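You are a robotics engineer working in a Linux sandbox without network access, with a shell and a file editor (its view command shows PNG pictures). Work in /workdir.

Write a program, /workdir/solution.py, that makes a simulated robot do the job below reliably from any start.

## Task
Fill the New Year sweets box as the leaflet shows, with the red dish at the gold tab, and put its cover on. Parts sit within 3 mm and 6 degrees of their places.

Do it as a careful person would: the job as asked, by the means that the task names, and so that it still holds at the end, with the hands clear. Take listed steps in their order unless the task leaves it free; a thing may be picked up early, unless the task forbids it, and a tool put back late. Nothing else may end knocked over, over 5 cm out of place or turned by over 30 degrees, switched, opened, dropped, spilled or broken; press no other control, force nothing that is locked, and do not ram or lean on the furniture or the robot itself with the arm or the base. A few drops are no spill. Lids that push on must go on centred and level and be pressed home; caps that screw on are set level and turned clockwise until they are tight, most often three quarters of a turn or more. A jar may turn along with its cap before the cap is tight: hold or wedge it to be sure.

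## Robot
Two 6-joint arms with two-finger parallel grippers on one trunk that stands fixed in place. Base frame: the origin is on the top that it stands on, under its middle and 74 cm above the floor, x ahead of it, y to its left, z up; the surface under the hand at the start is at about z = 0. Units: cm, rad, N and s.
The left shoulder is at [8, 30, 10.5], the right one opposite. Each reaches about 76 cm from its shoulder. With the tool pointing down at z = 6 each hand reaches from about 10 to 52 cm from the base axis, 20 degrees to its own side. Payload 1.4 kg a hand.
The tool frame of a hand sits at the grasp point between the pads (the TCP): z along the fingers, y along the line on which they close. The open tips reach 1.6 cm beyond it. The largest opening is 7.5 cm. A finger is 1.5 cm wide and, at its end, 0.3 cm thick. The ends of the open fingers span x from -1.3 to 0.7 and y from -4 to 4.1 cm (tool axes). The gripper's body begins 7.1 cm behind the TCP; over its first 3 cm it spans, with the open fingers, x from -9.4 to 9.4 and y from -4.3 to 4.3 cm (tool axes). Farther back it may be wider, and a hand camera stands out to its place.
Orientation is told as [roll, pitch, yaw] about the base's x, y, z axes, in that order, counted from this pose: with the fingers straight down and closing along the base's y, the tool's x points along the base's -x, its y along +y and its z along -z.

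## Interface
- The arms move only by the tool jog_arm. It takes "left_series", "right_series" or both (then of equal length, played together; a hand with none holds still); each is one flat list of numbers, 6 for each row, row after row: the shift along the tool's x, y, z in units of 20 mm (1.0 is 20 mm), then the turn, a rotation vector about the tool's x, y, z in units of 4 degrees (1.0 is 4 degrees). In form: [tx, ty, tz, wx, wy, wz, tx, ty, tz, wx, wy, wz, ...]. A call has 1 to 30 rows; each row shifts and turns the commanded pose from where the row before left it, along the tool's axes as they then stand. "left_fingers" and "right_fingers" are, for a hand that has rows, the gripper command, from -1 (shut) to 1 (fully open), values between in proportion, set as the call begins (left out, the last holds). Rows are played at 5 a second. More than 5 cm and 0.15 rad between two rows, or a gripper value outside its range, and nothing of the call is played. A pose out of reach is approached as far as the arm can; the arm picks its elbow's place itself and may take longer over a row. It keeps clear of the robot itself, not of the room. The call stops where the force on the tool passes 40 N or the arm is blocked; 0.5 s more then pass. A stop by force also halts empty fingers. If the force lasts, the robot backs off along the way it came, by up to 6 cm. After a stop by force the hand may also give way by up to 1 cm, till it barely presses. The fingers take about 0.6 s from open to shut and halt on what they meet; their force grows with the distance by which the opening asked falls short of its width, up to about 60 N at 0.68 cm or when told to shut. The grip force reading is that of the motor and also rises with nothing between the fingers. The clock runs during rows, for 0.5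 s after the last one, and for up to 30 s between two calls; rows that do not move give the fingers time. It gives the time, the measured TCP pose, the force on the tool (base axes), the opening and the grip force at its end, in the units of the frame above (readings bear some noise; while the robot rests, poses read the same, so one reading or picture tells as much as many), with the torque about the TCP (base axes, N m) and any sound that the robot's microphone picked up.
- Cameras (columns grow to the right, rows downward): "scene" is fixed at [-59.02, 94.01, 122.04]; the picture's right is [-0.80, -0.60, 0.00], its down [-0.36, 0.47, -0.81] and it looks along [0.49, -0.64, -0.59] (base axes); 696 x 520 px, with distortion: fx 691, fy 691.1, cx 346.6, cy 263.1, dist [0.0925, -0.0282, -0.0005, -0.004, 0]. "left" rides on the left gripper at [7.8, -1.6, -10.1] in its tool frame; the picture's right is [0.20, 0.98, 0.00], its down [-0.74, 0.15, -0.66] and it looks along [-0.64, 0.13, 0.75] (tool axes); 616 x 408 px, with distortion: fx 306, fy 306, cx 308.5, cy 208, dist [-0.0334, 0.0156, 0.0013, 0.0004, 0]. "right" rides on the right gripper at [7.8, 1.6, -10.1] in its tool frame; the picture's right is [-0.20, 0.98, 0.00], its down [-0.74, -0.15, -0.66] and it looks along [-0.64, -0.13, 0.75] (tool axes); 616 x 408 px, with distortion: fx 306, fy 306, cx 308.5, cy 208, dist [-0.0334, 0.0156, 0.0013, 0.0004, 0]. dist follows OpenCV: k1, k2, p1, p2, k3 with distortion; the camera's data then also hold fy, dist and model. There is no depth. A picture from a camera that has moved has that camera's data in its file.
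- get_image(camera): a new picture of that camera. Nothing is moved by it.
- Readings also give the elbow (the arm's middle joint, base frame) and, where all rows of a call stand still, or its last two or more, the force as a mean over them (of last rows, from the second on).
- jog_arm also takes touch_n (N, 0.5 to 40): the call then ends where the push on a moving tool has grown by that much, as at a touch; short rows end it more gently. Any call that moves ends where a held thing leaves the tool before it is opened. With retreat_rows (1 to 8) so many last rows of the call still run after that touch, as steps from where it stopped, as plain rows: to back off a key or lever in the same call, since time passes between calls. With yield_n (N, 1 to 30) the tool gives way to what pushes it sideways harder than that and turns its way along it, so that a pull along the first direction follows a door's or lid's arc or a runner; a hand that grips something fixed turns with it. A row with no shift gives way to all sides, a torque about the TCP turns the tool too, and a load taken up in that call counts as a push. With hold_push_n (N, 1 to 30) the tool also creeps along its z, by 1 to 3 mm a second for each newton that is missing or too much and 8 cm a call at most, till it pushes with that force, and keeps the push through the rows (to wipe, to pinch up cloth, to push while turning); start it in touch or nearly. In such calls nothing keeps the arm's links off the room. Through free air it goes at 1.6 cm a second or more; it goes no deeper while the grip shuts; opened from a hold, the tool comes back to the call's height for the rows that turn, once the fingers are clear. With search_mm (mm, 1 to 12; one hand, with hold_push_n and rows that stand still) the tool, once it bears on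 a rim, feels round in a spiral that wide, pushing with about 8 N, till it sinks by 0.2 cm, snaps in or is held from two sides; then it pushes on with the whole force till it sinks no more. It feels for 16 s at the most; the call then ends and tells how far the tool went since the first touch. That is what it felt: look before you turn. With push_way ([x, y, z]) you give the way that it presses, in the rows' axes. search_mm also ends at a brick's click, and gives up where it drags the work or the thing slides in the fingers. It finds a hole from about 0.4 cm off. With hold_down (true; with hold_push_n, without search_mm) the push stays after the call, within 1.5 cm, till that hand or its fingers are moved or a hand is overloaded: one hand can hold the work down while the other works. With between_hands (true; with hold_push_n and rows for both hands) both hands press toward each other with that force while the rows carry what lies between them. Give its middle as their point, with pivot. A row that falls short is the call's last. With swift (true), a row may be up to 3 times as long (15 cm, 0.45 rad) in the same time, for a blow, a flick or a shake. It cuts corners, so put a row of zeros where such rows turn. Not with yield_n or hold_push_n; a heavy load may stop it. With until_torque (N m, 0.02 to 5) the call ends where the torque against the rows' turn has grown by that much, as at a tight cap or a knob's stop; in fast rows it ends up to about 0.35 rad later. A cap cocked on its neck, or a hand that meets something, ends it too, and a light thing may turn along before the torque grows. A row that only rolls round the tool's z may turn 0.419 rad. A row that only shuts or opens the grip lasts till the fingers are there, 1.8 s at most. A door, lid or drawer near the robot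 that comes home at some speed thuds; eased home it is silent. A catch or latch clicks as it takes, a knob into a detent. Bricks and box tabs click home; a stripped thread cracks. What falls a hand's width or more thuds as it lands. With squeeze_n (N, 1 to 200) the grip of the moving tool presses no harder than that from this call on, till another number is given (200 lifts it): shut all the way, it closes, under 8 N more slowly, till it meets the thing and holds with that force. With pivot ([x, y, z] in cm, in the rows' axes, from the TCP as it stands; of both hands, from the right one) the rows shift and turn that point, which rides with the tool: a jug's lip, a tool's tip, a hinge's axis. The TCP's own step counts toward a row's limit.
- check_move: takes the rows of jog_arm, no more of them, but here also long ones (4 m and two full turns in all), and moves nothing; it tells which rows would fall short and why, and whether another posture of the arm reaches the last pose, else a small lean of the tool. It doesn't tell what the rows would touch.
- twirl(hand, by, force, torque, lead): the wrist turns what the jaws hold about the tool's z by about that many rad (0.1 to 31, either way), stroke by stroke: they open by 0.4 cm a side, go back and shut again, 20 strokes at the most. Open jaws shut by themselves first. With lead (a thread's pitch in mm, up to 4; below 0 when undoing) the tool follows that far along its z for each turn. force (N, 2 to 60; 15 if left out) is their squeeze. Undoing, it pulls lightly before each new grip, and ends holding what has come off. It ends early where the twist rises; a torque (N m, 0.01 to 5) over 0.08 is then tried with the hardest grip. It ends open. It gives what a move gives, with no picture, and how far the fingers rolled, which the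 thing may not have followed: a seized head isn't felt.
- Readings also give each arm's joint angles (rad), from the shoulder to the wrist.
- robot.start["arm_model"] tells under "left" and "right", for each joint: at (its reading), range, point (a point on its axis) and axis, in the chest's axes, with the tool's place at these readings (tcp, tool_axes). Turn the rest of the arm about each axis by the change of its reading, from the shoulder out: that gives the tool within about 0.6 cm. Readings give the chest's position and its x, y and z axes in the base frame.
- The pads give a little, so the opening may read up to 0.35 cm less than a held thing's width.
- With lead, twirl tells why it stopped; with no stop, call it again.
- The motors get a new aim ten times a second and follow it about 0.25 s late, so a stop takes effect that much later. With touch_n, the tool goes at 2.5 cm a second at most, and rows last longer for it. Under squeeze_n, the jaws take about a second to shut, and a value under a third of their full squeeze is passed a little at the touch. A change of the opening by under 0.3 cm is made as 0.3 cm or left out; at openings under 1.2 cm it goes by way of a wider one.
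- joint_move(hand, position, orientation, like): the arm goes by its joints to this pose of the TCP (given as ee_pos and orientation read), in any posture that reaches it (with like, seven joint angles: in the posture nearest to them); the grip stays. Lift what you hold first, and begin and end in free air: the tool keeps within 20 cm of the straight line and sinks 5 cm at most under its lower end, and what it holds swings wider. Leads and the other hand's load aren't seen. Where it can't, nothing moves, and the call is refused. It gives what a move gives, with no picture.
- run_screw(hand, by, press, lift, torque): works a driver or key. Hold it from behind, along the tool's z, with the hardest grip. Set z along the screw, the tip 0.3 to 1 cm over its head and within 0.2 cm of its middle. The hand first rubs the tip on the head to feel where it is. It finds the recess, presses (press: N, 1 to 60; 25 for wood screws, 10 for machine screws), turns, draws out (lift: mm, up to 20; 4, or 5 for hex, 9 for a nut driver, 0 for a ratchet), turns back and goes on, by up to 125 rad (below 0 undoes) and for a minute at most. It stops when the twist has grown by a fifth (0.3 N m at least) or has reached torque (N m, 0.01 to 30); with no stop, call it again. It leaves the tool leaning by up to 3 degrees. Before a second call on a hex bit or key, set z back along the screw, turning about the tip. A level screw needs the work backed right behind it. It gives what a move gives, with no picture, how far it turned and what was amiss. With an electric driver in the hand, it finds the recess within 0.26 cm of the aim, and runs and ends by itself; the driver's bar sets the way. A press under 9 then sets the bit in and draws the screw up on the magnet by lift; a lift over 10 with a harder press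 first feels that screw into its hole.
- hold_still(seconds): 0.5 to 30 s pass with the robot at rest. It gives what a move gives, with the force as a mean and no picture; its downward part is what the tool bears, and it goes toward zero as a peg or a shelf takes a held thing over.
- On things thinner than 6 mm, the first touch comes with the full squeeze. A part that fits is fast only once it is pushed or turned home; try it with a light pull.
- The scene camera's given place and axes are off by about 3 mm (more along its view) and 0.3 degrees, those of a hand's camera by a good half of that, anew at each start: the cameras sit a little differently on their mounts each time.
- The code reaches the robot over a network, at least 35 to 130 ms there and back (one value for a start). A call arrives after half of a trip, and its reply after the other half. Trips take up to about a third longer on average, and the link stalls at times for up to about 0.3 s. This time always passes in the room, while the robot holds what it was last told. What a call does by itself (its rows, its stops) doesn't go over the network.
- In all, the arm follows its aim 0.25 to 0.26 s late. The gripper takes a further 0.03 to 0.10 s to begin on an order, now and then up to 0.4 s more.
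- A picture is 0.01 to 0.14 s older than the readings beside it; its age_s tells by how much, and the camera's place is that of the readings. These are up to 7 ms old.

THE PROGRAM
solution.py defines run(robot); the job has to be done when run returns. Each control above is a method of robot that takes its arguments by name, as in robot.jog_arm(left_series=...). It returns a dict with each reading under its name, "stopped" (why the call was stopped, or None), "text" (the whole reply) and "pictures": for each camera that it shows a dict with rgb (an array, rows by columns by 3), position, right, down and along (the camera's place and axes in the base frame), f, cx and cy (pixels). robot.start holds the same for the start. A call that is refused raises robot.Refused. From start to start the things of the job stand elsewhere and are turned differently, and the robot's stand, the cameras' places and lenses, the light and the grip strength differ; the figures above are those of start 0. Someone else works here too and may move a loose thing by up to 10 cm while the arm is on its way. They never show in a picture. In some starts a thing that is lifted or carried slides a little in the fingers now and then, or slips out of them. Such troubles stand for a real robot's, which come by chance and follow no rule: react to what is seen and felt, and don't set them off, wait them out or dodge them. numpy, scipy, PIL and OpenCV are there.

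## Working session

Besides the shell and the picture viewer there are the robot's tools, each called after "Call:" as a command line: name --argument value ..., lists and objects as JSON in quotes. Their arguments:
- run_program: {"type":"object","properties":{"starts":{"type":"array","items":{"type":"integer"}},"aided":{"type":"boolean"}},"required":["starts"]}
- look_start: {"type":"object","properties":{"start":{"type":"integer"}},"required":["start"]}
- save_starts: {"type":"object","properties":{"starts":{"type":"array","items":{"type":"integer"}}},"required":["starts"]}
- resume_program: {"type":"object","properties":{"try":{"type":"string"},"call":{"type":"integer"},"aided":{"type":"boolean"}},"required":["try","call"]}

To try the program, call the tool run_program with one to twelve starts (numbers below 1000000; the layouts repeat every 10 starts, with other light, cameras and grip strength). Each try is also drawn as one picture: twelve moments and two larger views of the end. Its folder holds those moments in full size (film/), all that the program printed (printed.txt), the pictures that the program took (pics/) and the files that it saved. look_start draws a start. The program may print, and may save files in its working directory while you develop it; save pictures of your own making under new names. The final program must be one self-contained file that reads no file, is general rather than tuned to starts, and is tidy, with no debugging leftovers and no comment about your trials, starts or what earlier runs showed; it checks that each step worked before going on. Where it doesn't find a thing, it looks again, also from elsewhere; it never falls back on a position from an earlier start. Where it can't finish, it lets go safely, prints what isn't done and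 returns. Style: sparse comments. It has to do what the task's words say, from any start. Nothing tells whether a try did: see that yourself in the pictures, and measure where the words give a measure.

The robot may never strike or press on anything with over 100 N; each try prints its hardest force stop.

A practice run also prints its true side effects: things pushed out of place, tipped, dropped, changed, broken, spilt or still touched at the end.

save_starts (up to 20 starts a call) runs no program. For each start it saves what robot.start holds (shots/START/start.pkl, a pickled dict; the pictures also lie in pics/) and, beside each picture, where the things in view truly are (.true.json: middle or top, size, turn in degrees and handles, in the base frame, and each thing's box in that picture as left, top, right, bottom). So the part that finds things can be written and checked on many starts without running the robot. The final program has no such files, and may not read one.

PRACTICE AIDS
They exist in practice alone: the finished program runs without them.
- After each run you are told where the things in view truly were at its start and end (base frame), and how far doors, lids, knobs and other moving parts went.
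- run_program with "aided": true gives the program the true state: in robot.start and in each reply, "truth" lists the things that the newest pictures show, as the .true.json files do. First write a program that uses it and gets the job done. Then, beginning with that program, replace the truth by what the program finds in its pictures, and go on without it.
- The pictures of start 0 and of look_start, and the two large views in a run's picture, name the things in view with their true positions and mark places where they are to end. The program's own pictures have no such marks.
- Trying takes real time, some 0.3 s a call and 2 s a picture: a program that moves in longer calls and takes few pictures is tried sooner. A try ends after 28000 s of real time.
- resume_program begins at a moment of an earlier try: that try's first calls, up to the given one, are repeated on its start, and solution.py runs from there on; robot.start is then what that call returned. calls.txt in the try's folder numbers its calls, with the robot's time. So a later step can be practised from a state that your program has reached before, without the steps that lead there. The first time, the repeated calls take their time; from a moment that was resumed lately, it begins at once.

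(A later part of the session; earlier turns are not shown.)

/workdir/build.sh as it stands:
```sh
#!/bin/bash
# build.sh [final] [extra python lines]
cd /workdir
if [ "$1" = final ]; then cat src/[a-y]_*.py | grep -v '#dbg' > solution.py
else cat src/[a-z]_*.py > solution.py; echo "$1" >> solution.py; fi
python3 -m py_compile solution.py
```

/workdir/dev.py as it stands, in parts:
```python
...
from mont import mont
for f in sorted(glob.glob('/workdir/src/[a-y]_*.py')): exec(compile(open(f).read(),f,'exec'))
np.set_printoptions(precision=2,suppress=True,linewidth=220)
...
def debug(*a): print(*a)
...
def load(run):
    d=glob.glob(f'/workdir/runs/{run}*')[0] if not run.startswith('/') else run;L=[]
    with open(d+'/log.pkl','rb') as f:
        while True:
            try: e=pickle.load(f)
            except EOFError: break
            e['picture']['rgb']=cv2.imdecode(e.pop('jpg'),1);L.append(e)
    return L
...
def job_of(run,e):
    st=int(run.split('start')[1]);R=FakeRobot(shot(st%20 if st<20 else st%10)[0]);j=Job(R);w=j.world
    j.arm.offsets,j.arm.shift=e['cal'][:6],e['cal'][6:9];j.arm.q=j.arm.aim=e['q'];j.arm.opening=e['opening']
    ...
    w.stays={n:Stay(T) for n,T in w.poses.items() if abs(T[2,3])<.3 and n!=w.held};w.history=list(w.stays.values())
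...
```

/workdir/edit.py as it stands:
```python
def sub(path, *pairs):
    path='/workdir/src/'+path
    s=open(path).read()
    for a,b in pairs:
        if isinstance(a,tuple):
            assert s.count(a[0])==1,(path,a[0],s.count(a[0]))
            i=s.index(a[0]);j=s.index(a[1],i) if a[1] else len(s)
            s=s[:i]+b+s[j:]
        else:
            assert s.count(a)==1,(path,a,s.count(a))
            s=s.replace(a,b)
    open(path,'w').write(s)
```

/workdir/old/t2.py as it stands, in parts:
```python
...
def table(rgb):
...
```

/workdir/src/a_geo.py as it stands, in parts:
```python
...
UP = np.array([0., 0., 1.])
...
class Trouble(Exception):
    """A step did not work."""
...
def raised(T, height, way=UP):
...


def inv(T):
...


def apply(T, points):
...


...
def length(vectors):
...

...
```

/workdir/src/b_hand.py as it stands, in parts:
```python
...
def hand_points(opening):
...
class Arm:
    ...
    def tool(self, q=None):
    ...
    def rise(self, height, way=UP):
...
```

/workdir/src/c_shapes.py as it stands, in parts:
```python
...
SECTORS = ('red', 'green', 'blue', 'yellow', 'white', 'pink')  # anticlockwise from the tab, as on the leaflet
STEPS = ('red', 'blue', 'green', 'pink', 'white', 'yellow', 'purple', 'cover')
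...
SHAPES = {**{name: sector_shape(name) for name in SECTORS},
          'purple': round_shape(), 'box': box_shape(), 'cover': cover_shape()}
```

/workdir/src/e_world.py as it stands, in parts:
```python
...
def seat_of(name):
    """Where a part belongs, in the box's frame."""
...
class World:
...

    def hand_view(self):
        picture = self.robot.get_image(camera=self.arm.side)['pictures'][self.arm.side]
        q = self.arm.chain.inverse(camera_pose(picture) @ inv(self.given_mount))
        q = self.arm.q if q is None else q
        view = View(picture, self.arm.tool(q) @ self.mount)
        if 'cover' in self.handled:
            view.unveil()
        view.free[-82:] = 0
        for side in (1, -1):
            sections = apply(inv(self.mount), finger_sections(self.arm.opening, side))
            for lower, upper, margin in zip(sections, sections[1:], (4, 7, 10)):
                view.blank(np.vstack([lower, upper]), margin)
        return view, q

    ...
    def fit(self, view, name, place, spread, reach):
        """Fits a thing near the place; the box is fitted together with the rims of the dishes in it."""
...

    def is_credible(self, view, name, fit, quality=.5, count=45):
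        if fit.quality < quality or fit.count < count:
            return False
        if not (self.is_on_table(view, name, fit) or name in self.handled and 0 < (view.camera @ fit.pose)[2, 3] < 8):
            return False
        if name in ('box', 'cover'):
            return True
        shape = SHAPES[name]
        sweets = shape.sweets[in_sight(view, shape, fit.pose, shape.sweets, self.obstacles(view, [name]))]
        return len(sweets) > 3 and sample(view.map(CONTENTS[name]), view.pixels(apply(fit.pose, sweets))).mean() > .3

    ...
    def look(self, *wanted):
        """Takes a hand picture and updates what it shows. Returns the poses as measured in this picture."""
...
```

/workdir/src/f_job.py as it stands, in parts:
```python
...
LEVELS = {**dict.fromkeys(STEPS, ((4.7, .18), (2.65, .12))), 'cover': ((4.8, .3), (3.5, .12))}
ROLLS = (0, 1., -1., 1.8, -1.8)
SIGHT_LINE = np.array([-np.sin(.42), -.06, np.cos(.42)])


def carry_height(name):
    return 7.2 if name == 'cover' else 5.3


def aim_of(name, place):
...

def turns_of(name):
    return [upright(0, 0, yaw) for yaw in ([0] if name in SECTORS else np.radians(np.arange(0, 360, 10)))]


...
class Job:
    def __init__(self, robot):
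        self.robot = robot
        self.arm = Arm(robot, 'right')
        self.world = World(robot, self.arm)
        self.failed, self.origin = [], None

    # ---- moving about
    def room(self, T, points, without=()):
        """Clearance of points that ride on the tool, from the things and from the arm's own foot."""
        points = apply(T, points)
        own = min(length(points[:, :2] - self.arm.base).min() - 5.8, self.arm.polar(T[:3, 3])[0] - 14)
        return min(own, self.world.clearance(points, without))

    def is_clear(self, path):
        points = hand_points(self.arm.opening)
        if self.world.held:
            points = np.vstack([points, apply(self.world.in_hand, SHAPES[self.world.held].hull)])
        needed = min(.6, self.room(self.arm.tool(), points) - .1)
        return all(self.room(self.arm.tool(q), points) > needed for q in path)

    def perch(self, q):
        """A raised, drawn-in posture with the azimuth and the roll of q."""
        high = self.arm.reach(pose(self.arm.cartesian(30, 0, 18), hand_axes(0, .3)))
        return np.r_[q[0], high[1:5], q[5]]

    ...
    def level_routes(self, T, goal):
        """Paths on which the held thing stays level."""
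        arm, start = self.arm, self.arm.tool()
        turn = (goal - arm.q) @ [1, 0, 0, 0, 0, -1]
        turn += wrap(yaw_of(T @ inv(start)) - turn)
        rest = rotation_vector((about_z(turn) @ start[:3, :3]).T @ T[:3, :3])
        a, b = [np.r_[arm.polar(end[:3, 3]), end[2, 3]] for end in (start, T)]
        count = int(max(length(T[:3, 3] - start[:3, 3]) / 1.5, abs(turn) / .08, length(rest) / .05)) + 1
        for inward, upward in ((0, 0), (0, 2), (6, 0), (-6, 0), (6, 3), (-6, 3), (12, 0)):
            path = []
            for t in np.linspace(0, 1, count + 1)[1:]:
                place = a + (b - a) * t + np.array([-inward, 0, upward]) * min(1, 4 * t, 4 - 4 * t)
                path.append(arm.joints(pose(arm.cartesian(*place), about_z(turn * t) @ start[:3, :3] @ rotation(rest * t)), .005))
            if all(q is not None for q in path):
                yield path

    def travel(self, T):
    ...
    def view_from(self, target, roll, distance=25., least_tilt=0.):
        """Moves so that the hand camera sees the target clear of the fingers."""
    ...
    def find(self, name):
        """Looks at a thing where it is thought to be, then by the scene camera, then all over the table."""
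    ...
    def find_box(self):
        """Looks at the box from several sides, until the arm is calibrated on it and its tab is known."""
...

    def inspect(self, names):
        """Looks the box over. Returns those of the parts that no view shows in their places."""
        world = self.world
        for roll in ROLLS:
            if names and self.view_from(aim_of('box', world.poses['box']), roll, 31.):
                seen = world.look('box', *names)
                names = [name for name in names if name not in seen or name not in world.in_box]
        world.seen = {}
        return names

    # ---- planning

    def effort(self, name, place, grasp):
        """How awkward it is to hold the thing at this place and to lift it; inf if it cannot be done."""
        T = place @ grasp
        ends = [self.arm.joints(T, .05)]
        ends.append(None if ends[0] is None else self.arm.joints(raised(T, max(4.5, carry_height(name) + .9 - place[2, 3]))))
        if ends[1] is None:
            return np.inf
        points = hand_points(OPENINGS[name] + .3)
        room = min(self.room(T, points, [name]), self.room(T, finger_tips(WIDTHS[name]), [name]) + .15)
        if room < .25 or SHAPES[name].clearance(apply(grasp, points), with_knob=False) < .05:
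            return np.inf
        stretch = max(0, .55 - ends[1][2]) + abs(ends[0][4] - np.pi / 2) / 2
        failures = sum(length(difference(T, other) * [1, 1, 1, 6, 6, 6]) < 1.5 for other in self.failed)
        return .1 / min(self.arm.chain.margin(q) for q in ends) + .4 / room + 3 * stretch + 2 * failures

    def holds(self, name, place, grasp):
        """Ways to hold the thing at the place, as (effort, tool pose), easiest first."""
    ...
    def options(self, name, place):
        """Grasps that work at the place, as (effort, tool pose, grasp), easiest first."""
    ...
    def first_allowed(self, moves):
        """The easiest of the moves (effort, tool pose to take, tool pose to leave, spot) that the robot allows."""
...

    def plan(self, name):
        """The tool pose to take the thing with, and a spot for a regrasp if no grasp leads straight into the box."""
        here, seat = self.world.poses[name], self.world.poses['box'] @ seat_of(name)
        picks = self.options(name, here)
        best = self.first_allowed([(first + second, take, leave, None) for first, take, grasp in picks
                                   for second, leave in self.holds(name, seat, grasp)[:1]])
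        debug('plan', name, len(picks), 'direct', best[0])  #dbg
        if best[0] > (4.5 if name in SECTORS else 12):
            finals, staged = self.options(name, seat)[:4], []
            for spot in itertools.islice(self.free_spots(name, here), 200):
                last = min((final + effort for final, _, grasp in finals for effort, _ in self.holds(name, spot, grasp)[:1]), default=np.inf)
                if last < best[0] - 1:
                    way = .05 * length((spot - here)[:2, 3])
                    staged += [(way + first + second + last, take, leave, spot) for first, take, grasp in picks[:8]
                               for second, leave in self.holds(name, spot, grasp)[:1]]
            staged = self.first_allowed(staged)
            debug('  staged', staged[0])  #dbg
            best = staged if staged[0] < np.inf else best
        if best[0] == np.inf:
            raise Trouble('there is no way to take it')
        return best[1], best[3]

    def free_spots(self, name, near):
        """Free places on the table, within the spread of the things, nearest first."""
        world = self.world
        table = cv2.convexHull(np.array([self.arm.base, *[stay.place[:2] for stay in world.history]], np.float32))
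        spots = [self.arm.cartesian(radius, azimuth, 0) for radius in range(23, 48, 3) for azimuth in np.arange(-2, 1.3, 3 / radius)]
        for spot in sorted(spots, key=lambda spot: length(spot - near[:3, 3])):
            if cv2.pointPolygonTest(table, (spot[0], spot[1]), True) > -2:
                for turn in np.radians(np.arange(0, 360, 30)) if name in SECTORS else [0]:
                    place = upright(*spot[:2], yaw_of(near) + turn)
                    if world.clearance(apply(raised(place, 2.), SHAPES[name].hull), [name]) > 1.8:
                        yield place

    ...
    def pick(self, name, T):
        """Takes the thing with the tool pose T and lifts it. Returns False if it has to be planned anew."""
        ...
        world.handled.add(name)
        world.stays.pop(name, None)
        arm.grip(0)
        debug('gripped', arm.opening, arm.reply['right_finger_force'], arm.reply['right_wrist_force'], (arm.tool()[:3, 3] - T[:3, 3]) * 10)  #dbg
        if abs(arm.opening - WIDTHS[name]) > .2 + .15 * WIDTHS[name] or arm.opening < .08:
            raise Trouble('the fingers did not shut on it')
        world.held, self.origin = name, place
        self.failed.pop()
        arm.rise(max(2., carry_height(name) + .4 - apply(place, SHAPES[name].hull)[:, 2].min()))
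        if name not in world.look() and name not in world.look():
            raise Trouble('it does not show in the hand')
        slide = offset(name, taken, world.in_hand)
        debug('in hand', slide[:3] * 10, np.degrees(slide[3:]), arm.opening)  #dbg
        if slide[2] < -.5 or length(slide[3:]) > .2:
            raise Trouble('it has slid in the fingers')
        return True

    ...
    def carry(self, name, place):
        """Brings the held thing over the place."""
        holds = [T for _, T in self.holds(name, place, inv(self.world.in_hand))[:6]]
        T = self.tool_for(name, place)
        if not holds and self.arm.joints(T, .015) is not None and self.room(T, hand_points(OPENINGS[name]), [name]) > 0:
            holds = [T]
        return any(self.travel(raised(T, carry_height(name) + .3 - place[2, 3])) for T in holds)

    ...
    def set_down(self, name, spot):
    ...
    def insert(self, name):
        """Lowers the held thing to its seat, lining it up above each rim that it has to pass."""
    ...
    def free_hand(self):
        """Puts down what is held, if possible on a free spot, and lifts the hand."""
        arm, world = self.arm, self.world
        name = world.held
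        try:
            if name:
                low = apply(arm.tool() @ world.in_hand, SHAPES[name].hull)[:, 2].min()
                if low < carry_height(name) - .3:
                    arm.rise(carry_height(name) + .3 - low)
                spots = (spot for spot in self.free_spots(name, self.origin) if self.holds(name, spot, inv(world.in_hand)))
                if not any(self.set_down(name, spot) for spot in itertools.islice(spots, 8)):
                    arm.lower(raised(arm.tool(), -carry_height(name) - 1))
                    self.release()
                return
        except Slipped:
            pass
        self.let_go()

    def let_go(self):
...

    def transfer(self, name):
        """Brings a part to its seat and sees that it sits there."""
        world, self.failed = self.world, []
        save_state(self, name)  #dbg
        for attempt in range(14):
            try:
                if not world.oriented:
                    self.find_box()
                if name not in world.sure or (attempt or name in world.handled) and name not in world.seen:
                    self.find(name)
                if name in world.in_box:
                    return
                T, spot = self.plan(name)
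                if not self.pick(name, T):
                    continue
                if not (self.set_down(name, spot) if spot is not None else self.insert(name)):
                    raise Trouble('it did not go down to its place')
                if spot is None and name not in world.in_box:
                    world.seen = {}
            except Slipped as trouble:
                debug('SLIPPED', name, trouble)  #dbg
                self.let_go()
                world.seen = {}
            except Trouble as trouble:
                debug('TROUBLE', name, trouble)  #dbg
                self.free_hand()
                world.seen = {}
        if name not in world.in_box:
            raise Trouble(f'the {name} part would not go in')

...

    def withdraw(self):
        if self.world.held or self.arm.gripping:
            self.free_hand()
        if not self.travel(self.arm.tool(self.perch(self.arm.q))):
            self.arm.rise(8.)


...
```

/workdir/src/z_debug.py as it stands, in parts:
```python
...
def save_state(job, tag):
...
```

```bash
cd /workdir; cat > /tmp/e.py <<'EOF'
import sys; sys.path.insert(0,'/workdir')
from edit import sub
sub('f_job.py',
("ROLLS = (0, 1., -1., 1.8, -1.8)\n","ROLLS = (0, 1., -1., 1.8, -1.8)\nSAG = 2.  # how far a carried thing may hang below its path\n"),
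("    return 7.2 if name == 'cover' else 5.3\n","    return 10. if name == 'cover' else 7.8\n"),
("def turns_of(name):",'''def steepness(name, grasp):
    """Penalty for a grasp from which the hand camera sees too little of a dish to seat it."""
    return 8 * max(0, np.arccos(-grasp[2, 2]) - .45) if name in SECTORS else 0


def turns_of(name):'''),
("        self.failed, self.origin = [], None\n","        self.failed, self.origin, self.in_doubt = [], None, False\n"),
("self.arm.base).min() - 5.8,","self.arm.base).min() - 5.3,"),
(("    def is_clear(self, path):","    def perch"),'''    def is_clear(self, path):
        points, start = hand_points(self.arm.opening), self.arm.tool(self.arm.aim)
        if self.world.held:
            hull = SHAPES[self.world.held].hull
            points = np.vstack([points, apply(self.world.in_hand, np.vstack([hull, hull - SAG * UP]))])
        needed = min(.6, self.room(start, points) - .1)
        return all(self.room(self.arm.tool(q), points) > needed for q in path)

'''),
("        arm, start = self.arm, self.arm.tool()\n        turn = (goal - arm.q)","        arm, start = self.arm, self.arm.tool(self.arm.aim)\n        turn = (goal - arm.aim)"),
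(("    def inspect(self, names):","    # ---- planning"),'''    def inspect(self):
        """Looks over the parts in the box. Returns whether all of them are still in their places."""
        world = self.world
        unproven = set(world.in_box)
        for roll in ROLLS:
            if unproven and self.view_from(aim_of('box', world.poses['box']), roll, 31.):
                unproven -= set(world.look('box', *unproven)) & set(world.in_box)
        for name in unproven:
            world.in_box.pop(name, None)
        debug('inspected', unproven)  #dbg
        world.seen, self.in_doubt = {}, bool(unproven)
        return not unproven

'''),
("max(4.5, carry_height(name) + .9 - place[2, 3])","max(4.5, carry_height(name) - 1.8 - place[2, 3])"),
(("    def plan(self, name):","    def free_spots"),'''    def plan(self, name, aside=False):
        """The tool pose to take the thing with, and a spot on the table if it is not to go straight into the box."""
        here, seat = self.world.poses[name], self.world.poses['box'] @ seat_of(name)
        picks = self.options(name, here)
        best = self.first_allowed([(first + second + steepness(name, grasp), take, leave, None) for first, take, grasp in picks
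                                   if not aside for second, leave in self.holds(name, seat, grasp)[:1]])
        debug('plan', name, len(picks), 'direct', best[0])  #dbg
        if best[0] > (4.5 if name in SECTORS else 12):
            finals, staged = [(0, grasp) for _, _, grasp in picks[:1]], []
            if not aside:
                finals = [(effort + steepness(name, grasp), grasp) for effort, _, grasp in self.options(name, seat)[:4]]
            for spot in itertools.islice(self.free_spots(name, here), 200):
                last = min((final + effort for final, grasp in finals for effort, _ in self.holds(name, spot, grasp)[:1]), default=np.inf)
                if last < best[0] - 1:
                    way = .05 * length((spot - here)[:2, 3])
                    staged += [(way + first + second + last, take, leave, spot) for first, take, grasp in picks[:8]
                               for second, leave in self.holds(name, spot, grasp)[:1]]
            staged = self.first_allowed(staged)
            debug('  staged', staged[0])  #dbg
            best = staged if staged[0] < np.inf else best
        if best[0] == np.inf:
            raise Trouble('there is no way to take it')
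        return best[1], best[3]

'''),
("arm.rise(max(2., carry_height(name) + .4 - apply(place","arm.rise(max(2., carry_height(name) - apply(place"),
("        return any(self.travel(raised(T, carry_height(name) + .3 - place[2, 3])) for T in holds)",
 "        return any(self.travel(raised(T, carry_height(name) - less - place[2, 3])) for less in (0, 1.5) for T in holds)"),
("""                if low < carry_height(name) - .3:
                    arm.rise(carry_height(name) + .3 - low)
""","""                if low < carry_height(name) - 1:
                    arm.rise(carry_height(name) - low)
"""),
(("    def transfer(self, name):","    def withdraw"),'''    def advance(self, name):
        """One attempt to bring the part nearer to its seat. What lies loose on the box is dealt with first."""
        world = self.world
        if not world.oriented:
            self.find_box()
        if name not in world.sure or (self.failed or name in world.handled) and name not in world.seen:
            self.find(name)
        if name in world.in_box:
            return
        topmost = world.topmost_loose()
        if not topmost and (self.in_doubt or name == 'cover') and not self.inspect():
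            return
        moved = topmost or name
        T, spot = self.plan(moved, aside=topmost is not None and topmost != name or topmost == 'cover')
        if self.pick(moved, T):
            if not (self.insert(moved) if spot is None else self.set_down(moved, spot)):
                raise Trouble('it did not go down to its place')
            if spot is None and moved not in world.in_box:
                world.seen, self.in_doubt = {}, True

    def assemble(self):
        world, attempts = self.world, dict.fromkeys(STEPS, 0)
        while name := next((name for name in STEPS if name not in world.in_box), None):
            attempts[name] += 1
            if attempts[name] == 1:
                self.failed = []
                save_state(self, name)  #dbg
            if attempts[name] > 14:
                raise Trouble(f'the {name} part would not go in')
            try:
                self.advance(name)
            except Trouble as trouble:
                debug('SLIPPED' if isinstance(trouble, Slipped) else 'TROUBLE', name, trouble)  #dbg
                if isinstance(trouble, Slipped):
                    self.let_go()
                else:
                    self.free_hand()
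                world.seen, self.in_doubt = {}, True

'''),
)
sub('e_world.py',
("    def hand_view(self):",'''    def topmost_loose(self):
        """The highest of the parts that lie on the box without being seated, if any."""
        loose = self.handled - set(self.in_box) - set(self.stays)
        loose = [name for name in loose if length((self.poses[name] - self.poses['box'])[:2, 3]) < (27 if name == 'cover' else 19)]
        return max(loose, key=lambda name: self.poses[name][2, 3] + 9 * (name == 'cover'), default=None)

    def hand_view(self):'''),
(("    def is_credible(self, view, name, fit, quality=.5, count=45):","        if not (self.is_on_table"),'''    def is_credible(self, view, name, fit, quality=.5, count=45):
        if name == 'box' and fit.count > 120:
            quality = .3
        if fit.quality < quality or fit.count < count:
            return False
'''))
EOF
python3 /tmp/e.py; ./build.sh; cat > t15.py <<'EOF'
from dev import *
import dev,os
dev.debug=lambda *a:None
for d in sorted(glob.glob('runs/01[68]_*')):
  run=os.path.basename(d);L=load(run);j=job_of(run,L[11]);out=[]
  for name in STEPS:
    if name not in j.world.poses: continue
    t=time.time()
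    try: T,spot=j.plan(name)
    except Trouble as e: out.append(f'{name} {e}');continue
    g=inv(j.world.poses[name])@T
    out.append(f"{name[:3]} {round(np.degrees(np.arccos(-g[2,2])))}{'' if spot is None else 'S'} {time.time()-t:.0f}s")
  print(run,*out,sep=' | ')
EOF
python3 t15.py
```

```text
Traceback (most recent call last):
  File "/workdir/t15.py", line 5, in <module>
    run=os.path.basename(d);L=load(run);j=job_of(run,L[11]);out=[]
                                          ~~~~~~^^^^^^^^^^^
  File "/workdir/dev.py", line 49, in job_of
    j.arm.offsets,j.arm.shift=e['cal'][:6],e['cal'][6:9];j.arm.q=j.arm.aim=e['q'];j.arm.opening=e['opening']
                              ~^^^^^^^
KeyError: 'cal'
```

```bash
cd /workdir; cat > /tmp/e.py <<'EOF'
import sys; sys.path.insert(0,'/workdir')
from edit import sub
sub('f_job.py',
("""        if name not in world.sure or (self.failed or name in world.handled) and name not in world.seen:
            self.find(name)
""","""        uncertain = world.loose() | ({name} if self.failed or name not in world.sure else set())
        for other in sorted(uncertain - set(world.seen)):
            self.find(other)
"""),
("topmost = world.topmost_loose()","topmost = world.topmost_on_box()"),
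("aside=topmost is not None and topmost != name or topmost == 'cover')","aside=moved != name or topmost == 'cover')"))
sub('e_world.py',
(("    def topmost_loose(self):","    def hand_view"),'''    def loose(self):
        """The parts that have been handled and are neither seated nor known to stand on the table."""
        return self.handled - set(self.in_box) - set(self.stays)

    def topmost_on_box(self):
        near = [name for name in self.loose()
                if length((self.poses[name] - self.poses['box'])[:2, 3]) < (27 if name == 'cover' else 19)]
        return max(near, key=lambda name: (name == 'cover', self.poses[name][2, 3]), default=None)

'''))
EOF
python3 /tmp/e.py; ./build.sh; sed -i 's/j=job_of(run,L\[11\])/j=job_of(run,[e for e in L if e.get("held")=="red"][0]);j.world.held=None;j.world.poses["red"][2,3]=0/' t15.py; python3 t15.py
```

```text
/workdir/t15.py:12: RuntimeWarning: invalid value encountered in arccos
  out.append(f"{name[:3]} {round(np.degrees(np.arccos(-g[2,2])))}{'' if spot is None else 'S'} {time.time()-t:.0f}s")
Traceback (most recent call last):
  File "/workdir/t15.py", line 12, in <module>
    out.append(f"{name[:3]} {round(np.degrees(np.arccos(-g[2,2])))}{'' if spot is None else 'S'} {time.time()-t:.0f}s")
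                             ~~~~~^^^^^^^^^^^^^^^^^^^^^^^^^^^^^^^^
ValueError: cannot convert float NaN to integer
```

```bash
cd /workdir; ls; wc -l src/*; cat build.sh; cat src/f_job.py
```

```text
__pycache__
ba.py
ba2.py
ba3.py
ba4.py
ba5.py
ba6.py
bench.py
bench2.py
brief.sh
brief2.sh
build.sh
check.py
dev.py
e1.py
e2.py
edit.py
fing.py
inject.py
kin.py
mont.py
mot0.py
old
pics
q1.py
q2.py
runs
shots
show.py
solution.py
src
start0
t1.py
t10.py
t11.py
t12.py
t13.py
t14.py
t15.py
t2.py
t3.py
t4.py
t5.py
t6.py
t7.py
t8.py
t9.py
tmp
tune.py
tune2.py
vis.py
vis0.py
zoom.py
   95 src/a_geo.py
   59 src/b_chain.py
  146 src/b_hand.py
  137 src/c_shapes.py
  234 src/d_vision.py
  335 src/e_world.py
  486 src/f_job.py
   30 src/z_debug.py
 1522 total
#!/bin/bash
# build.sh [final] [extra python lines]
cd /workdir
if [ "$1" = final ]; then cat src/[a-y]_*.py | grep -v '#dbg' > solution.py
else cat src/[a-z]_*.py > solution.py; echo "$1" >> solution.py; fi
python3 -m py_compile solution.py
# ---------------------------------------------------------------- the job

OPENINGS = {**dict.fromkeys(SECTORS, 2.), 'purple': 3.4, 'cover': 5.}
WIDTHS = {**dict.fromkeys(SECTORS, .25), 'purple': 1.45, 'cover': 2.45}
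TIP_HEIGHTS = {**dict.fromkeys(SECTORS, 1.65), 'purple': 2.8, 'cover': 6.3}
LEVELS = {**dict.fromkeys(STEPS, ((4.7, .18), (2.65, .12))), 'cover': ((4.8, .3), (3.5, .12))}
ROLLS = (0, 1., -1., 1.8, -1.8)
SAG = 2.  # how far a carried thing may hang below its path
SIGHT_LINE = np.array([-np.sin(.42), -.06, np.cos(.42)])


def carry_height(name):
    return 10. if name == 'cover' else 7.8


def aim_of(name, place):
    return np.r_[place[:2, 3], 7. if name == 'cover' else 2.]


def hand_axes(yaw, tilt):
    return about_z(yaw) @ rotation([0, -tilt, 0]) @ FINGERS_DOWN


def grasps_of(name):
    """Tool poses in the thing's frame, each with a penalty."""
    if name in SECTORS:
        wall = sector_outline(DISH_WALL / 2)
        walls = [(wall[-1], wall[0], (.5, .35, .65), 0), (wall[0], wall[1], (.55, .35, .7), 1), (wall[-2], wall[-1], (.45, .3, .65), 1)]
        walls += [(wall[i], wall[i + 1], (.5,), 1.8) for i in range(2, 6)]
        bites = [(a + (b - a) * share, np.arctan2(*(b - a)[::-1]) + flip, penalty + .1 * i)
                 for a, b, shares, penalty in walls for i, share in enumerate(shares) for flip in (0, np.pi)]
    else:
        bites = [((0, 0), 0, 0)]
    grasps = []
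    for (bite, yaw, penalty), tilt in itertools.product(bites, np.radians([-28, -14, 0, 10, 20, 28, 36, 43, 50, 57])):
        grasp = pose([*bite, 0], hand_axes(yaw, tilt)) @ pose(-BITE)
        lowest = apply(grasp, finger_sections(0, 1))[..., 2].min()
        tips = BOX_WALL - FLOOR + .27 if bite[0] > 3 else TIP_HEIGHTS[name]
        grasps.append((raised(grasp, tips - lowest), penalty + 2 * max(tilt, -2 * tilt)))
    return grasps


def steepness(name, grasp):
    """Penalty for a grasp from which the hand camera sees too little of a dish to seat it."""
    return 8 * max(0, np.arccos(-grasp[2, 2]) - .45) if name in SECTORS else 0


def turns_of(name):
    return [upright(0, 0, yaw) for yaw in ([0] if name in SECTORS else np.radians(np.arange(0, 360, 10)))]


def through(stops):
    return [q for a, b in zip(stops, stops[1:]) for q in np.linspace(a, b, int(np.abs(b - a).max() / .05) + 2)[1:]]


class Job:
    def __init__(self, robot):
        self.robot = robot
        self.arm = Arm(robot, 'right')
        self.world = World(robot, self.arm)
        self.failed, self.origin, self.in_doubt = [], None, False

    # ---- moving about

    def room(self, T, points, without=()):
        """Clearance of points that ride on the tool, from the things and from the arm's own foot."""
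        points = apply(T, points)
        own = min(length(points[:, :2] - self.arm.base).min() - 5.3, self.arm.polar(T[:3, 3])[0] - 14)
        return min(own, self.world.clearance(points, without))

    def is_clear(self, path):
        points, start = hand_points(self.arm.opening), self.arm.tool(self.arm.aim)
        if self.world.held:
            hull = SHAPES[self.world.held].hull
            points = np.vstack([points, apply(self.world.in_hand, np.vstack([hull, hull - SAG * UP]))])
        needed = min(.6, self.room(start, points) - .1)
        return all(self.room(self.arm.tool(q), points) > needed for q in path)

    def perch(self, q):
        """A raised, drawn-in posture with the azimuth and the roll of q."""
        high = self.arm.reach(pose(self.arm.cartesian(30, 0, 18), hand_axes(0, .3)))
        return np.r_[q[0], high[1:5], q[5]]

    def free_routes(self, goal):
        start = self.arm.q
        for stops in ([], [self.perch((start + goal) / 2)], [self.perch(start), self.perch(goal)]):
            yield through([start, *stops, goal])

    def is_allowed(self, T):
        """Whether the robot can take the pose without meeting itself."""
        start, goal, above = self.arm.q, self.arm.joints(T), self.arm.joints(raised(T, 5.))
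        return goal is not None and above is not None and self.arm.can_follow(through([start, self.perch(start), self.perch(goal), above, goal]))

    def level_routes(self, T, goal):
        """Paths on which the held thing stays level."""
        arm, start = self.arm, self.arm.tool(self.arm.aim)
        turn = (goal - arm.aim) @ [1, 0, 0, 0, 0, -1]
        turn += wrap(yaw_of(T @ inv(start)) - turn)
        rest = rotation_vector((about_z(turn) @ start[:3, :3]).T @ T[:3, :3])
        a, b = [np.r_[arm.polar(end[:3, 3]), end[2, 3]] for end in (start, T)]
        count = int(max(length(T[:3, 3] - start[:3, 3]) / 1.5, abs(turn) / .08, length(rest) / .05)) + 1
        for inward, upward in ((0, 0), (0, 2), (6, 0), (-6, 0), (6, 3), (-6, 3), (12, 0)):
            path = []
            for t in np.linspace(0, 1, count + 1)[1:]:
                place = a + (b - a) * t + np.array([-inward, 0, upward]) * min(1, 4 * t, 4 - 4 * t)
                path.append(arm.joints(pose(arm.cartesian(*place), about_z(turn * t) @ start[:3, :3] @ rotation(rest * t)), .005))
            if all(q is not None for q in path):
                yield path

    def travel(self, T):
        goal = self.arm.joints(T, .005)
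        if goal is None:
            return False
        for path in self.level_routes(T, goal) if self.world.held else self.free_routes(goal):
            if self.is_clear(path) and self.arm.can_follow(path):
                return self.arm.play(self.thinned(path), pace=2.2 if self.world.held else 4.)
        debug('NO ROUTE', T[:3, 3])  #dbg
        return False

    @staticmethod
    def thinned(path):
        return path[::-1][::2][::-1]

    def park_left_arm(self):
        left = Arm(self.robot, 'left')
        radius, azimuth = left.polar(left.reading[:3, 3])
        stops = [(radius, azimuth, 14.), (30., (azimuth + 1.4) / 2, 15.), (24., 1.4, 15.)]
        left.play([left.reach(pose(left.cartesian(*stop), hand_axes(stop[1], .15))) for stop in stops], pace=4.)

    # ---- looking

    def view_from(self, target, roll, distance=25., least_tilt=0.):
        """Moves so that the hand camera sees the target clear of the fingers."""
        azimuth = self.arm.polar(target)[1]
        for tilt in np.arange(least_tilt, 1., .15):
            R = about_z(azimuth) @ rotation([0, -tilt, 0]) @ hand_axes(roll, 0)
            for far in (distance, distance + 5, distance + 10):
                T = pose(target - R @ (far * SIGHT_LINE + self.world.mount[:3, 3]), R)
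                points = hand_points(self.arm.opening)
                if (self.arm.joints(T, .06) is not None and apply(T, points)[:, 2].min() > 8.5
                        and self.room(T, points) > 1.5 and self.travel(T)):
                    return True
        return False

    def find(self, name):
        """Looks at a thing where it is thought to be, then by the scene camera, then all over the table."""
        world = self.world
        for attempt in range(2):
            if name in world.poses:
                for roll in ROLLS:
                    if self.view_from(aim_of(name, world.poses[name]), roll) and name in world.look(name):
                        return
            world.sure.discard(name)
            if attempt == 0:
                world.overview([name])
        sweep = [(26, azimuth, -1.5) for azimuth in (-.9, -1.5, -.3, .3, .9)] + [(50, azimuth, 0) for azimuth in (.9, .3, -.3, -.9, -1.5)]
        for radius, azimuth, roll in sweep:
            if self.view_from(self.arm.cartesian(radius, azimuth, 2.), roll, 28.) and name in world.look(name):
                return
        raise Trouble(f'the {name} part is not to be found')

    def find_box(self):
        """Looks at the box from several sides, until the arm is calibrated on it and its tab is known."""
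        world = self.world
        self.find('box')
        for roll, distance, tilt, aside in ((1.3, 25, 0, 0), (-1.3, 25, 0, 0), (0, 30, .4, 0), (-.6, 24, 0, -8), (1.9, 25, 0, 0),
                                            (-1.9, 25, 0, 0), (0, 22, 0, 8), (1.3, 22, 0, -8), (-1.3, 22, 0, -8)):
            if world.pictures < 5 or not world.oriented:
                if self.view_from(aim_of('box', world.poses['box']) + [aside, 0, 0], roll, distance, tilt):
                    world.look('box')
        if not world.oriented:
            raise Trouble('the gold tab is not to be found')

    def survey(self):
        world = self.world
        self.park_left_arm()
        self.arm.grip(OPENINGS['red'])
        world.overview(SHAPES)
        self.find_box()
        for name in sorted(STEPS, key=lambda name: name not in world.poses):
            if name not in world.sure:
                self.find(name)

    def inspect(self):
        """Looks over the parts in the box. Returns whether all of them are still in their places."""
        world = self.world
        unproven = set(world.in_box)
        for roll in ROLLS:
            if unproven and self.view_from(aim_of('box', world.poses['box']), roll, 31.):
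                unproven -= set(world.look('box', *unproven)) & set(world.in_box)
        for name in unproven:
            world.in_box.pop(name, None)
        debug('inspected', unproven)  #dbg
        world.seen, self.in_doubt = {}, bool(unproven)
        return not unproven

    # ---- planning

    def effort(self, name, place, grasp):
        """How awkward it is to hold the thing at this place and to lift it; inf if it cannot be done."""
        T = place @ grasp
        ends = [self.arm.joints(T, .05)]
        ends.append(None if ends[0] is None else self.arm.joints(raised(T, max(4.5, carry_height(name) - 1.8 - place[2, 3]))))
        if ends[1] is None:
            return np.inf
        points = hand_points(OPENINGS[name] + .3)
        room = min(self.room(T, points, [name]), self.room(T, finger_tips(WIDTHS[name]), [name]) + .15)
        if room < .25 or SHAPES[name].clearance(apply(grasp, points), with_knob=False) < .05:
            return np.inf
        stretch = max(0, .55 - ends[1][2]) + abs(ends[0][4] - np.pi / 2) / 2
        failures = sum(length(difference(T, other) * [1, 1, 1, 6, 6, 6]) < 1.5 for other in self.failed)
        return .1 / min(self.arm.chain.margin(q) for q in ends) + .4 / room + 3 * stretch + 2 * failures

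    def holds(self, name, place, grasp):
        """Ways to hold the thing at the place, as (effort, tool pose), easiest first."""
        rated = [(self.effort(name, place @ turn, grasp), place @ turn @ grasp) for turn in turns_of(name)]
        return sorted([pair for pair in rated if pair[0] < np.inf], key=lambda pair: pair[0])

    def options(self, name, place):
        """Grasps that work at the place, as (effort, tool pose, grasp), easiest first."""
        return sorted([(penalty + effort, T, grasp) for grasp, penalty in grasps_of(name)
                       for effort, T in self.holds(name, place, grasp)[:1]], key=lambda option: option[0])

    def first_allowed(self, moves):
        """The easiest of the moves (effort, tool pose to take, tool pose to leave, spot) that the robot allows."""
        for move in sorted(moves, key=lambda move: move[0])[:12]:
            if self.is_allowed(move[1]) and self.is_allowed(move[2]):
                return move
            debug('  not allowed', move[0], move[1][:3, 3], move[2][:3, 3])  #dbg
        return np.inf, None, None, None

    def plan(self, name, aside=False):
        """The tool pose to take the thing with, and a spot on the table if it is not to go straight into the box."""
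        here, seat = self.world.poses[name], self.world.poses['box'] @ seat_of(name)
        picks = self.options(name, here)
        best = self.first_allowed([(first + second + steepness(name, grasp), take, leave, None) for first, take, grasp in picks
                                   if not aside for second, leave in self.holds(name, seat, grasp)[:1]])
        debug('plan', name, len(picks), 'direct', best[0])  #dbg
        if best[0] > (4.5 if name in SECTORS else 12):
            finals, staged = [(0, grasp) for _, _, grasp in picks[:1]], []
            if not aside:
                finals = [(effort + steepness(name, grasp), grasp) for effort, _, grasp in self.options(name, seat)[:4]]
            for spot in itertools.islice(self.free_spots(name, here), 200):
                last = min((final + effort for final, grasp in finals for effort, _ in self.holds(name, spot, grasp)[:1]), default=np.inf)
                if last < best[0] - 1:
                    way = .05 * length((spot - here)[:2, 3])
                    staged += [(way + first + second + last, take, leave, spot) for first, take, grasp in picks[:8]
                               for second, leave in self.holds(name, spot, grasp)[:1]]
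            staged = self.first_allowed(staged)
            debug('  staged', staged[0])  #dbg
            best = staged if staged[0] < np.inf else best
        if best[0] == np.inf:
            raise Trouble('there is no way to take it')
        return best[1], best[3]

    def free_spots(self, name, near):
        """Free places on the table, within the spread of the things, nearest first."""
        world = self.world
        table = cv2.convexHull(np.array([self.arm.base, *[stay.place[:2] for stay in world.history]], np.float32))
        spots = [self.arm.cartesian(radius, azimuth, 0) for radius in range(23, 48, 3) for azimuth in np.arange(-2, 1.3, 3 / radius)]
        for spot in sorted(spots, key=lambda spot: length(spot - near[:3, 3])):
            if cv2.pointPolygonTest(table, (spot[0], spot[1]), True) > -2:
                for turn in np.radians(np.arange(0, 360, 30)) if name in SECTORS else [0]:
                    place = upright(*spot[:2], yaw_of(near) + turn)
                    if world.clearance(apply(raised(place, 2.), SHAPES[name].hull), [name]) > 1.8:
                        yield place

    # ---- handling

    def pick(self, name, T):
        """Takes the thing with the tool pose T and lifts it. Returns False if it has to be planned anew."""
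        arm, world = self.arm, self.world
        planned, way = world.poses[name], world.poses[name][:3, 2]
        arm.grip(OPENINGS[name])
        self.failed.append(T)
        if not self.travel(raised(T, 4.5, way)):
            raise Trouble('there is no way to it')
        if name not in world.look(name):
            raise Trouble('it is not in sight')
        place, grasp = turned_like(name, world.seen[name], planned), inv(planned) @ T
        change = difference(planned, place)
        debug('pick', name, change, 'grasp', grasp[:3, 3], np.degrees(np.arccos(-grasp[2, 2])), 'lean', np.degrees(lean_of(place)))  #dbg
        if length(change[:3]) > 1.2 or length(change[3:]) > .15 or self.effort(name, place, grasp) == np.inf:
            return False
        T, way = place @ grasp, place[:3, 2]
        if not arm.arrive(raised(T, 2.4, way), .15, 2) or arm.lower(T, 1.3, way) > .5:
            raise Trouble('the fingers did not get down to it')
        world.in_hand = taken = inv(arm.tool()) @ place
        world.handled.add(name)
        world.stays.pop(name, None)
        arm.grip(0)
        debug('gripped', arm.opening, arm.reply['right_finger_force'], arm.reply['right_wrist_force'], (arm.tool()[:3, 3] - T[:3, 3]) * 10)  #dbg
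        if abs(arm.opening - WIDTHS[name]) > .2 + .15 * WIDTHS[name] or arm.opening < .08:
            raise Trouble('the fingers did not shut on it')
        world.held, self.origin = name, place
        self.failed.pop()
        arm.rise(max(2., carry_height(name) - apply(place, SHAPES[name].hull)[:, 2].min()))
        if name not in world.look() and name not in world.look():
            raise Trouble('it does not show in the hand')
        slide = offset(name, taken, world.in_hand)
        debug('in hand', slide[:3] * 10, np.degrees(slide[3:]), arm.opening)  #dbg
        if slide[2] < -.5 or length(slide[3:]) > .2:
            raise Trouble('it has slid in the fingers')
        return True

    def tool_for(self, name, place):
        """The tool pose that brings the held thing to the place; round things keep their present turn."""
        return turned_like(name, place, self.arm.tool() @ self.world.in_hand) @ inv(self.world.in_hand)

    def carry(self, name, place):
        """Brings the held thing over the place."""
        holds = [T for _, T in self.holds(name, place, inv(self.world.in_hand))[:6]]
        T = self.tool_for(name, place)
        if not holds and self.arm.joints(T, .015) is not None and self.room(T, hand_points(OPENINGS[name]), [name]) > 0:
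            holds = [T]
        return any(self.travel(raised(T, carry_height(name) - less - place[2, 3])) for less in (0, 1.5) for T in holds)

    def release(self):
        arm, world = self.arm, self.world
        name, world.held = world.held, None
        world.poses[name] = arm.tool() @ world.in_hand
        arm.grip(OPENINGS[name])
        arm.rise(5.)

    def set_down(self, name, spot):
        if not self.carry(name, spot):
            return False
        self.world.look()
        if self.world.clearance(apply(raised(spot, 2.), SHAPES[name].hull)) < .5:
            return False
        T = self.tool_for(name, spot)
        self.arm.arrive(raised(T, 1.5), .3, 1)
        if self.arm.lower(raised(T, -.2)) > 1.:
            self.arm.rise(3.)
            return False
        self.release()
        self.world.look(name)
        return True

    def spot_box(self):
        """Looks for the box with a thing in the hand, if need be from higher up and from the sides."""
        world, start = self.world, self.arm.tool()
        for shift in ((0, 0, 0), (0, 0, 7), (9, 0, 7), (0, 9, 7), (-9, 0, 7), (0, -9, 7)):
            if (not any(shift) or self.travel(pose(shift) @ start)) and 'box' in world.look('box') and world.oriented:
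                return
        world.oriented = False
        raise Trouble('the box does not show')

    def sight(self, name):
        """How far the held thing is from its seat."""
        world = self.world
        for _ in range(2):
            seen = world.look('box')
            if 'box' in seen and name in seen and world.oriented:
                return offset(name, seen['box'] @ seat_of(name), seen[name])
        raise Trouble('it or the box does not show')

    def hover(self, name):
        """Brings the held thing over its seat, wherever the box stands by now."""
        world, seat = self.world, seat_of(name)
        for _ in range(4):
            if not self.carry(name, world.poses['box'] @ seat):
                raise Trouble('there is no way to carry it')
            self.spot_box()
            miss = offset(name, world.seen['box'] @ seat, world.poses[name])
            if length(miss[:2]) < 1.5 and abs(miss[5]) < .2:
                return

    def seat_tool(self, name, level):
        """The tool pose that has the held thing straight over its seat, with its foot at the level."""
        seat = seat_of(name)
        return raised(self.tool_for(name, self.world.seen['box'] @ seat), level - seat[2, 3])

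    def line_up(self, name, level, tolerance, straight_down=False):
        for attempt in range(5):
            if straight_down and attempt == 0:
                self.arm.lower(self.seat_tool(name, level), 1.2)
            else:
                self.arm.arrive(self.seat_tool(name, level), .1, 3)
            miss = self.sight(name)
            debug('insert', level, attempt, miss[:3] * 10, np.degrees(miss[3:]), self.arm.opening)  #dbg
            if length(miss[:2]) + 3 * abs(miss[5]) < tolerance + .02 * attempt:
                return

    def insert(self, name):
        """Lowers the held thing to its seat, lining it up above each rim that it has to pass."""
        world, floor, (upper, lower) = self.world, seat_of(name)[2, 3], LEVELS[name]
        self.hover(name)
        self.line_up(name, *upper)
        for attempt in range(6):
            self.line_up(name, *lower, straight_down=attempt == 0)
            self.arm.lower(self.seat_tool(name, floor - .12))
            miss = self.sight(name)
            debug('bottom', miss[:3] * 10, np.degrees(miss[3:]))  #dbg
            if miss[2] < .4 + .04 * attempt and length(miss[:2]) < (.5 if name == 'cover' else .16 + .04 * attempt):
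                self.release()
                world.stays['box'] = Stay(world.poses['box'])
                world.look('box', name)
                return True
            self.arm.rise(max(.5, lower[0] + .5 - floor - miss[2]))
        return False

    def free_hand(self):
        """Puts down what is held, if possible on a free spot, and lifts the hand."""
        arm, world = self.arm, self.world
        name = world.held
        try:
            if name:
                low = apply(arm.tool() @ world.in_hand, SHAPES[name].hull)[:, 2].min()
                if low < carry_height(name) - 1:
                    arm.rise(carry_height(name) - low)
                spots = (spot for spot in self.free_spots(name, self.origin) if self.holds(name, spot, inv(world.in_hand)))
                if not any(self.set_down(name, spot) for spot in itertools.islice(spots, 8)):
                    arm.lower(raised(arm.tool(), -carry_height(name) - 1))
                    self.release()
                return
        except Slipped:
            pass
        self.let_go()

    def let_go(self):
        arm, world = self.arm, self.world
        if world.held:
            world.poses[world.held] = arm.tool() @ world.in_hand
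        name, world.held, arm.gripping = world.held, None, False
        if arm.opening > .08:
            arm.grip(max(arm.opening, OPENINGS[name] if name else arm.opening + 1.5 * (arm.opening < 1.9)))
        arm.rise(np.clip(14 - arm.tool()[2, 3], 3, 8))

    def advance(self, name):
        """One attempt to bring the part nearer to its seat. What lies loose on the box is dealt with first."""
        world = self.world
        if not world.oriented:
            self.find_box()
        uncertain = world.loose() | ({name} if self.failed or name not in world.sure else set())
        for other in sorted(uncertain - set(world.seen)):
            self.find(other)
        if name in world.in_box:
            return
        topmost = world.topmost_on_box()
        if not topmost and (self.in_doubt or name == 'cover') and not self.inspect():
            return
        moved = topmost or name
        T, spot = self.plan(moved, aside=moved != name or topmost == 'cover')
        if self.pick(moved, T):
            if not (self.insert(moved) if spot is None else self.set_down(moved, spot)):
                raise Trouble('it did not go down to its place')
            if spot is None and moved not in world.in_box:
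                world.seen, self.in_doubt = {}, True

    def assemble(self):
        world, attempts = self.world, dict.fromkeys(STEPS, 0)
        while name := next((name for name in STEPS if name not in world.in_box), None):
            attempts[name] += 1
            if attempts[name] == 1:
                self.failed = []
                save_state(self, name)  #dbg
            if attempts[name] > 14:
                raise Trouble(f'the {name} part would not go in')
            try:
                self.advance(name)
            except Trouble as trouble:
                debug('SLIPPED' if isinstance(trouble, Slipped) else 'TROUBLE', name, trouble)  #dbg
                if isinstance(trouble, Slipped):
                    self.let_go()
                else:
                    self.free_hand()
                world.seen, self.in_doubt = {}, True

    def withdraw(self):
        if self.world.held or self.arm.gripping:
            self.free_hand()
        if not self.travel(self.arm.tool(self.perch(self.arm.q))):
            self.arm.rise(8.)


def run(robot):
    job = Job(robot)
    try:
        job.survey()
        debug('cal', np.degrees(job.arm.offsets), job.arm.shift, job.world.mount_error[:3], np.degrees(job.world.mount_error[3:]))  #dbg
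        for n, T in job.world.poses.items(): debug(n, T[:2, 3], np.degrees(yaw_of(T)))  #dbg
        job.assemble()
    except (Trouble, robot.Refused) as trouble:
        print(f'Stopped: {trouble}. Not in place:', ', '.join(name for name in STEPS if name not in job.world.in_box))
    job.withdraw()
```

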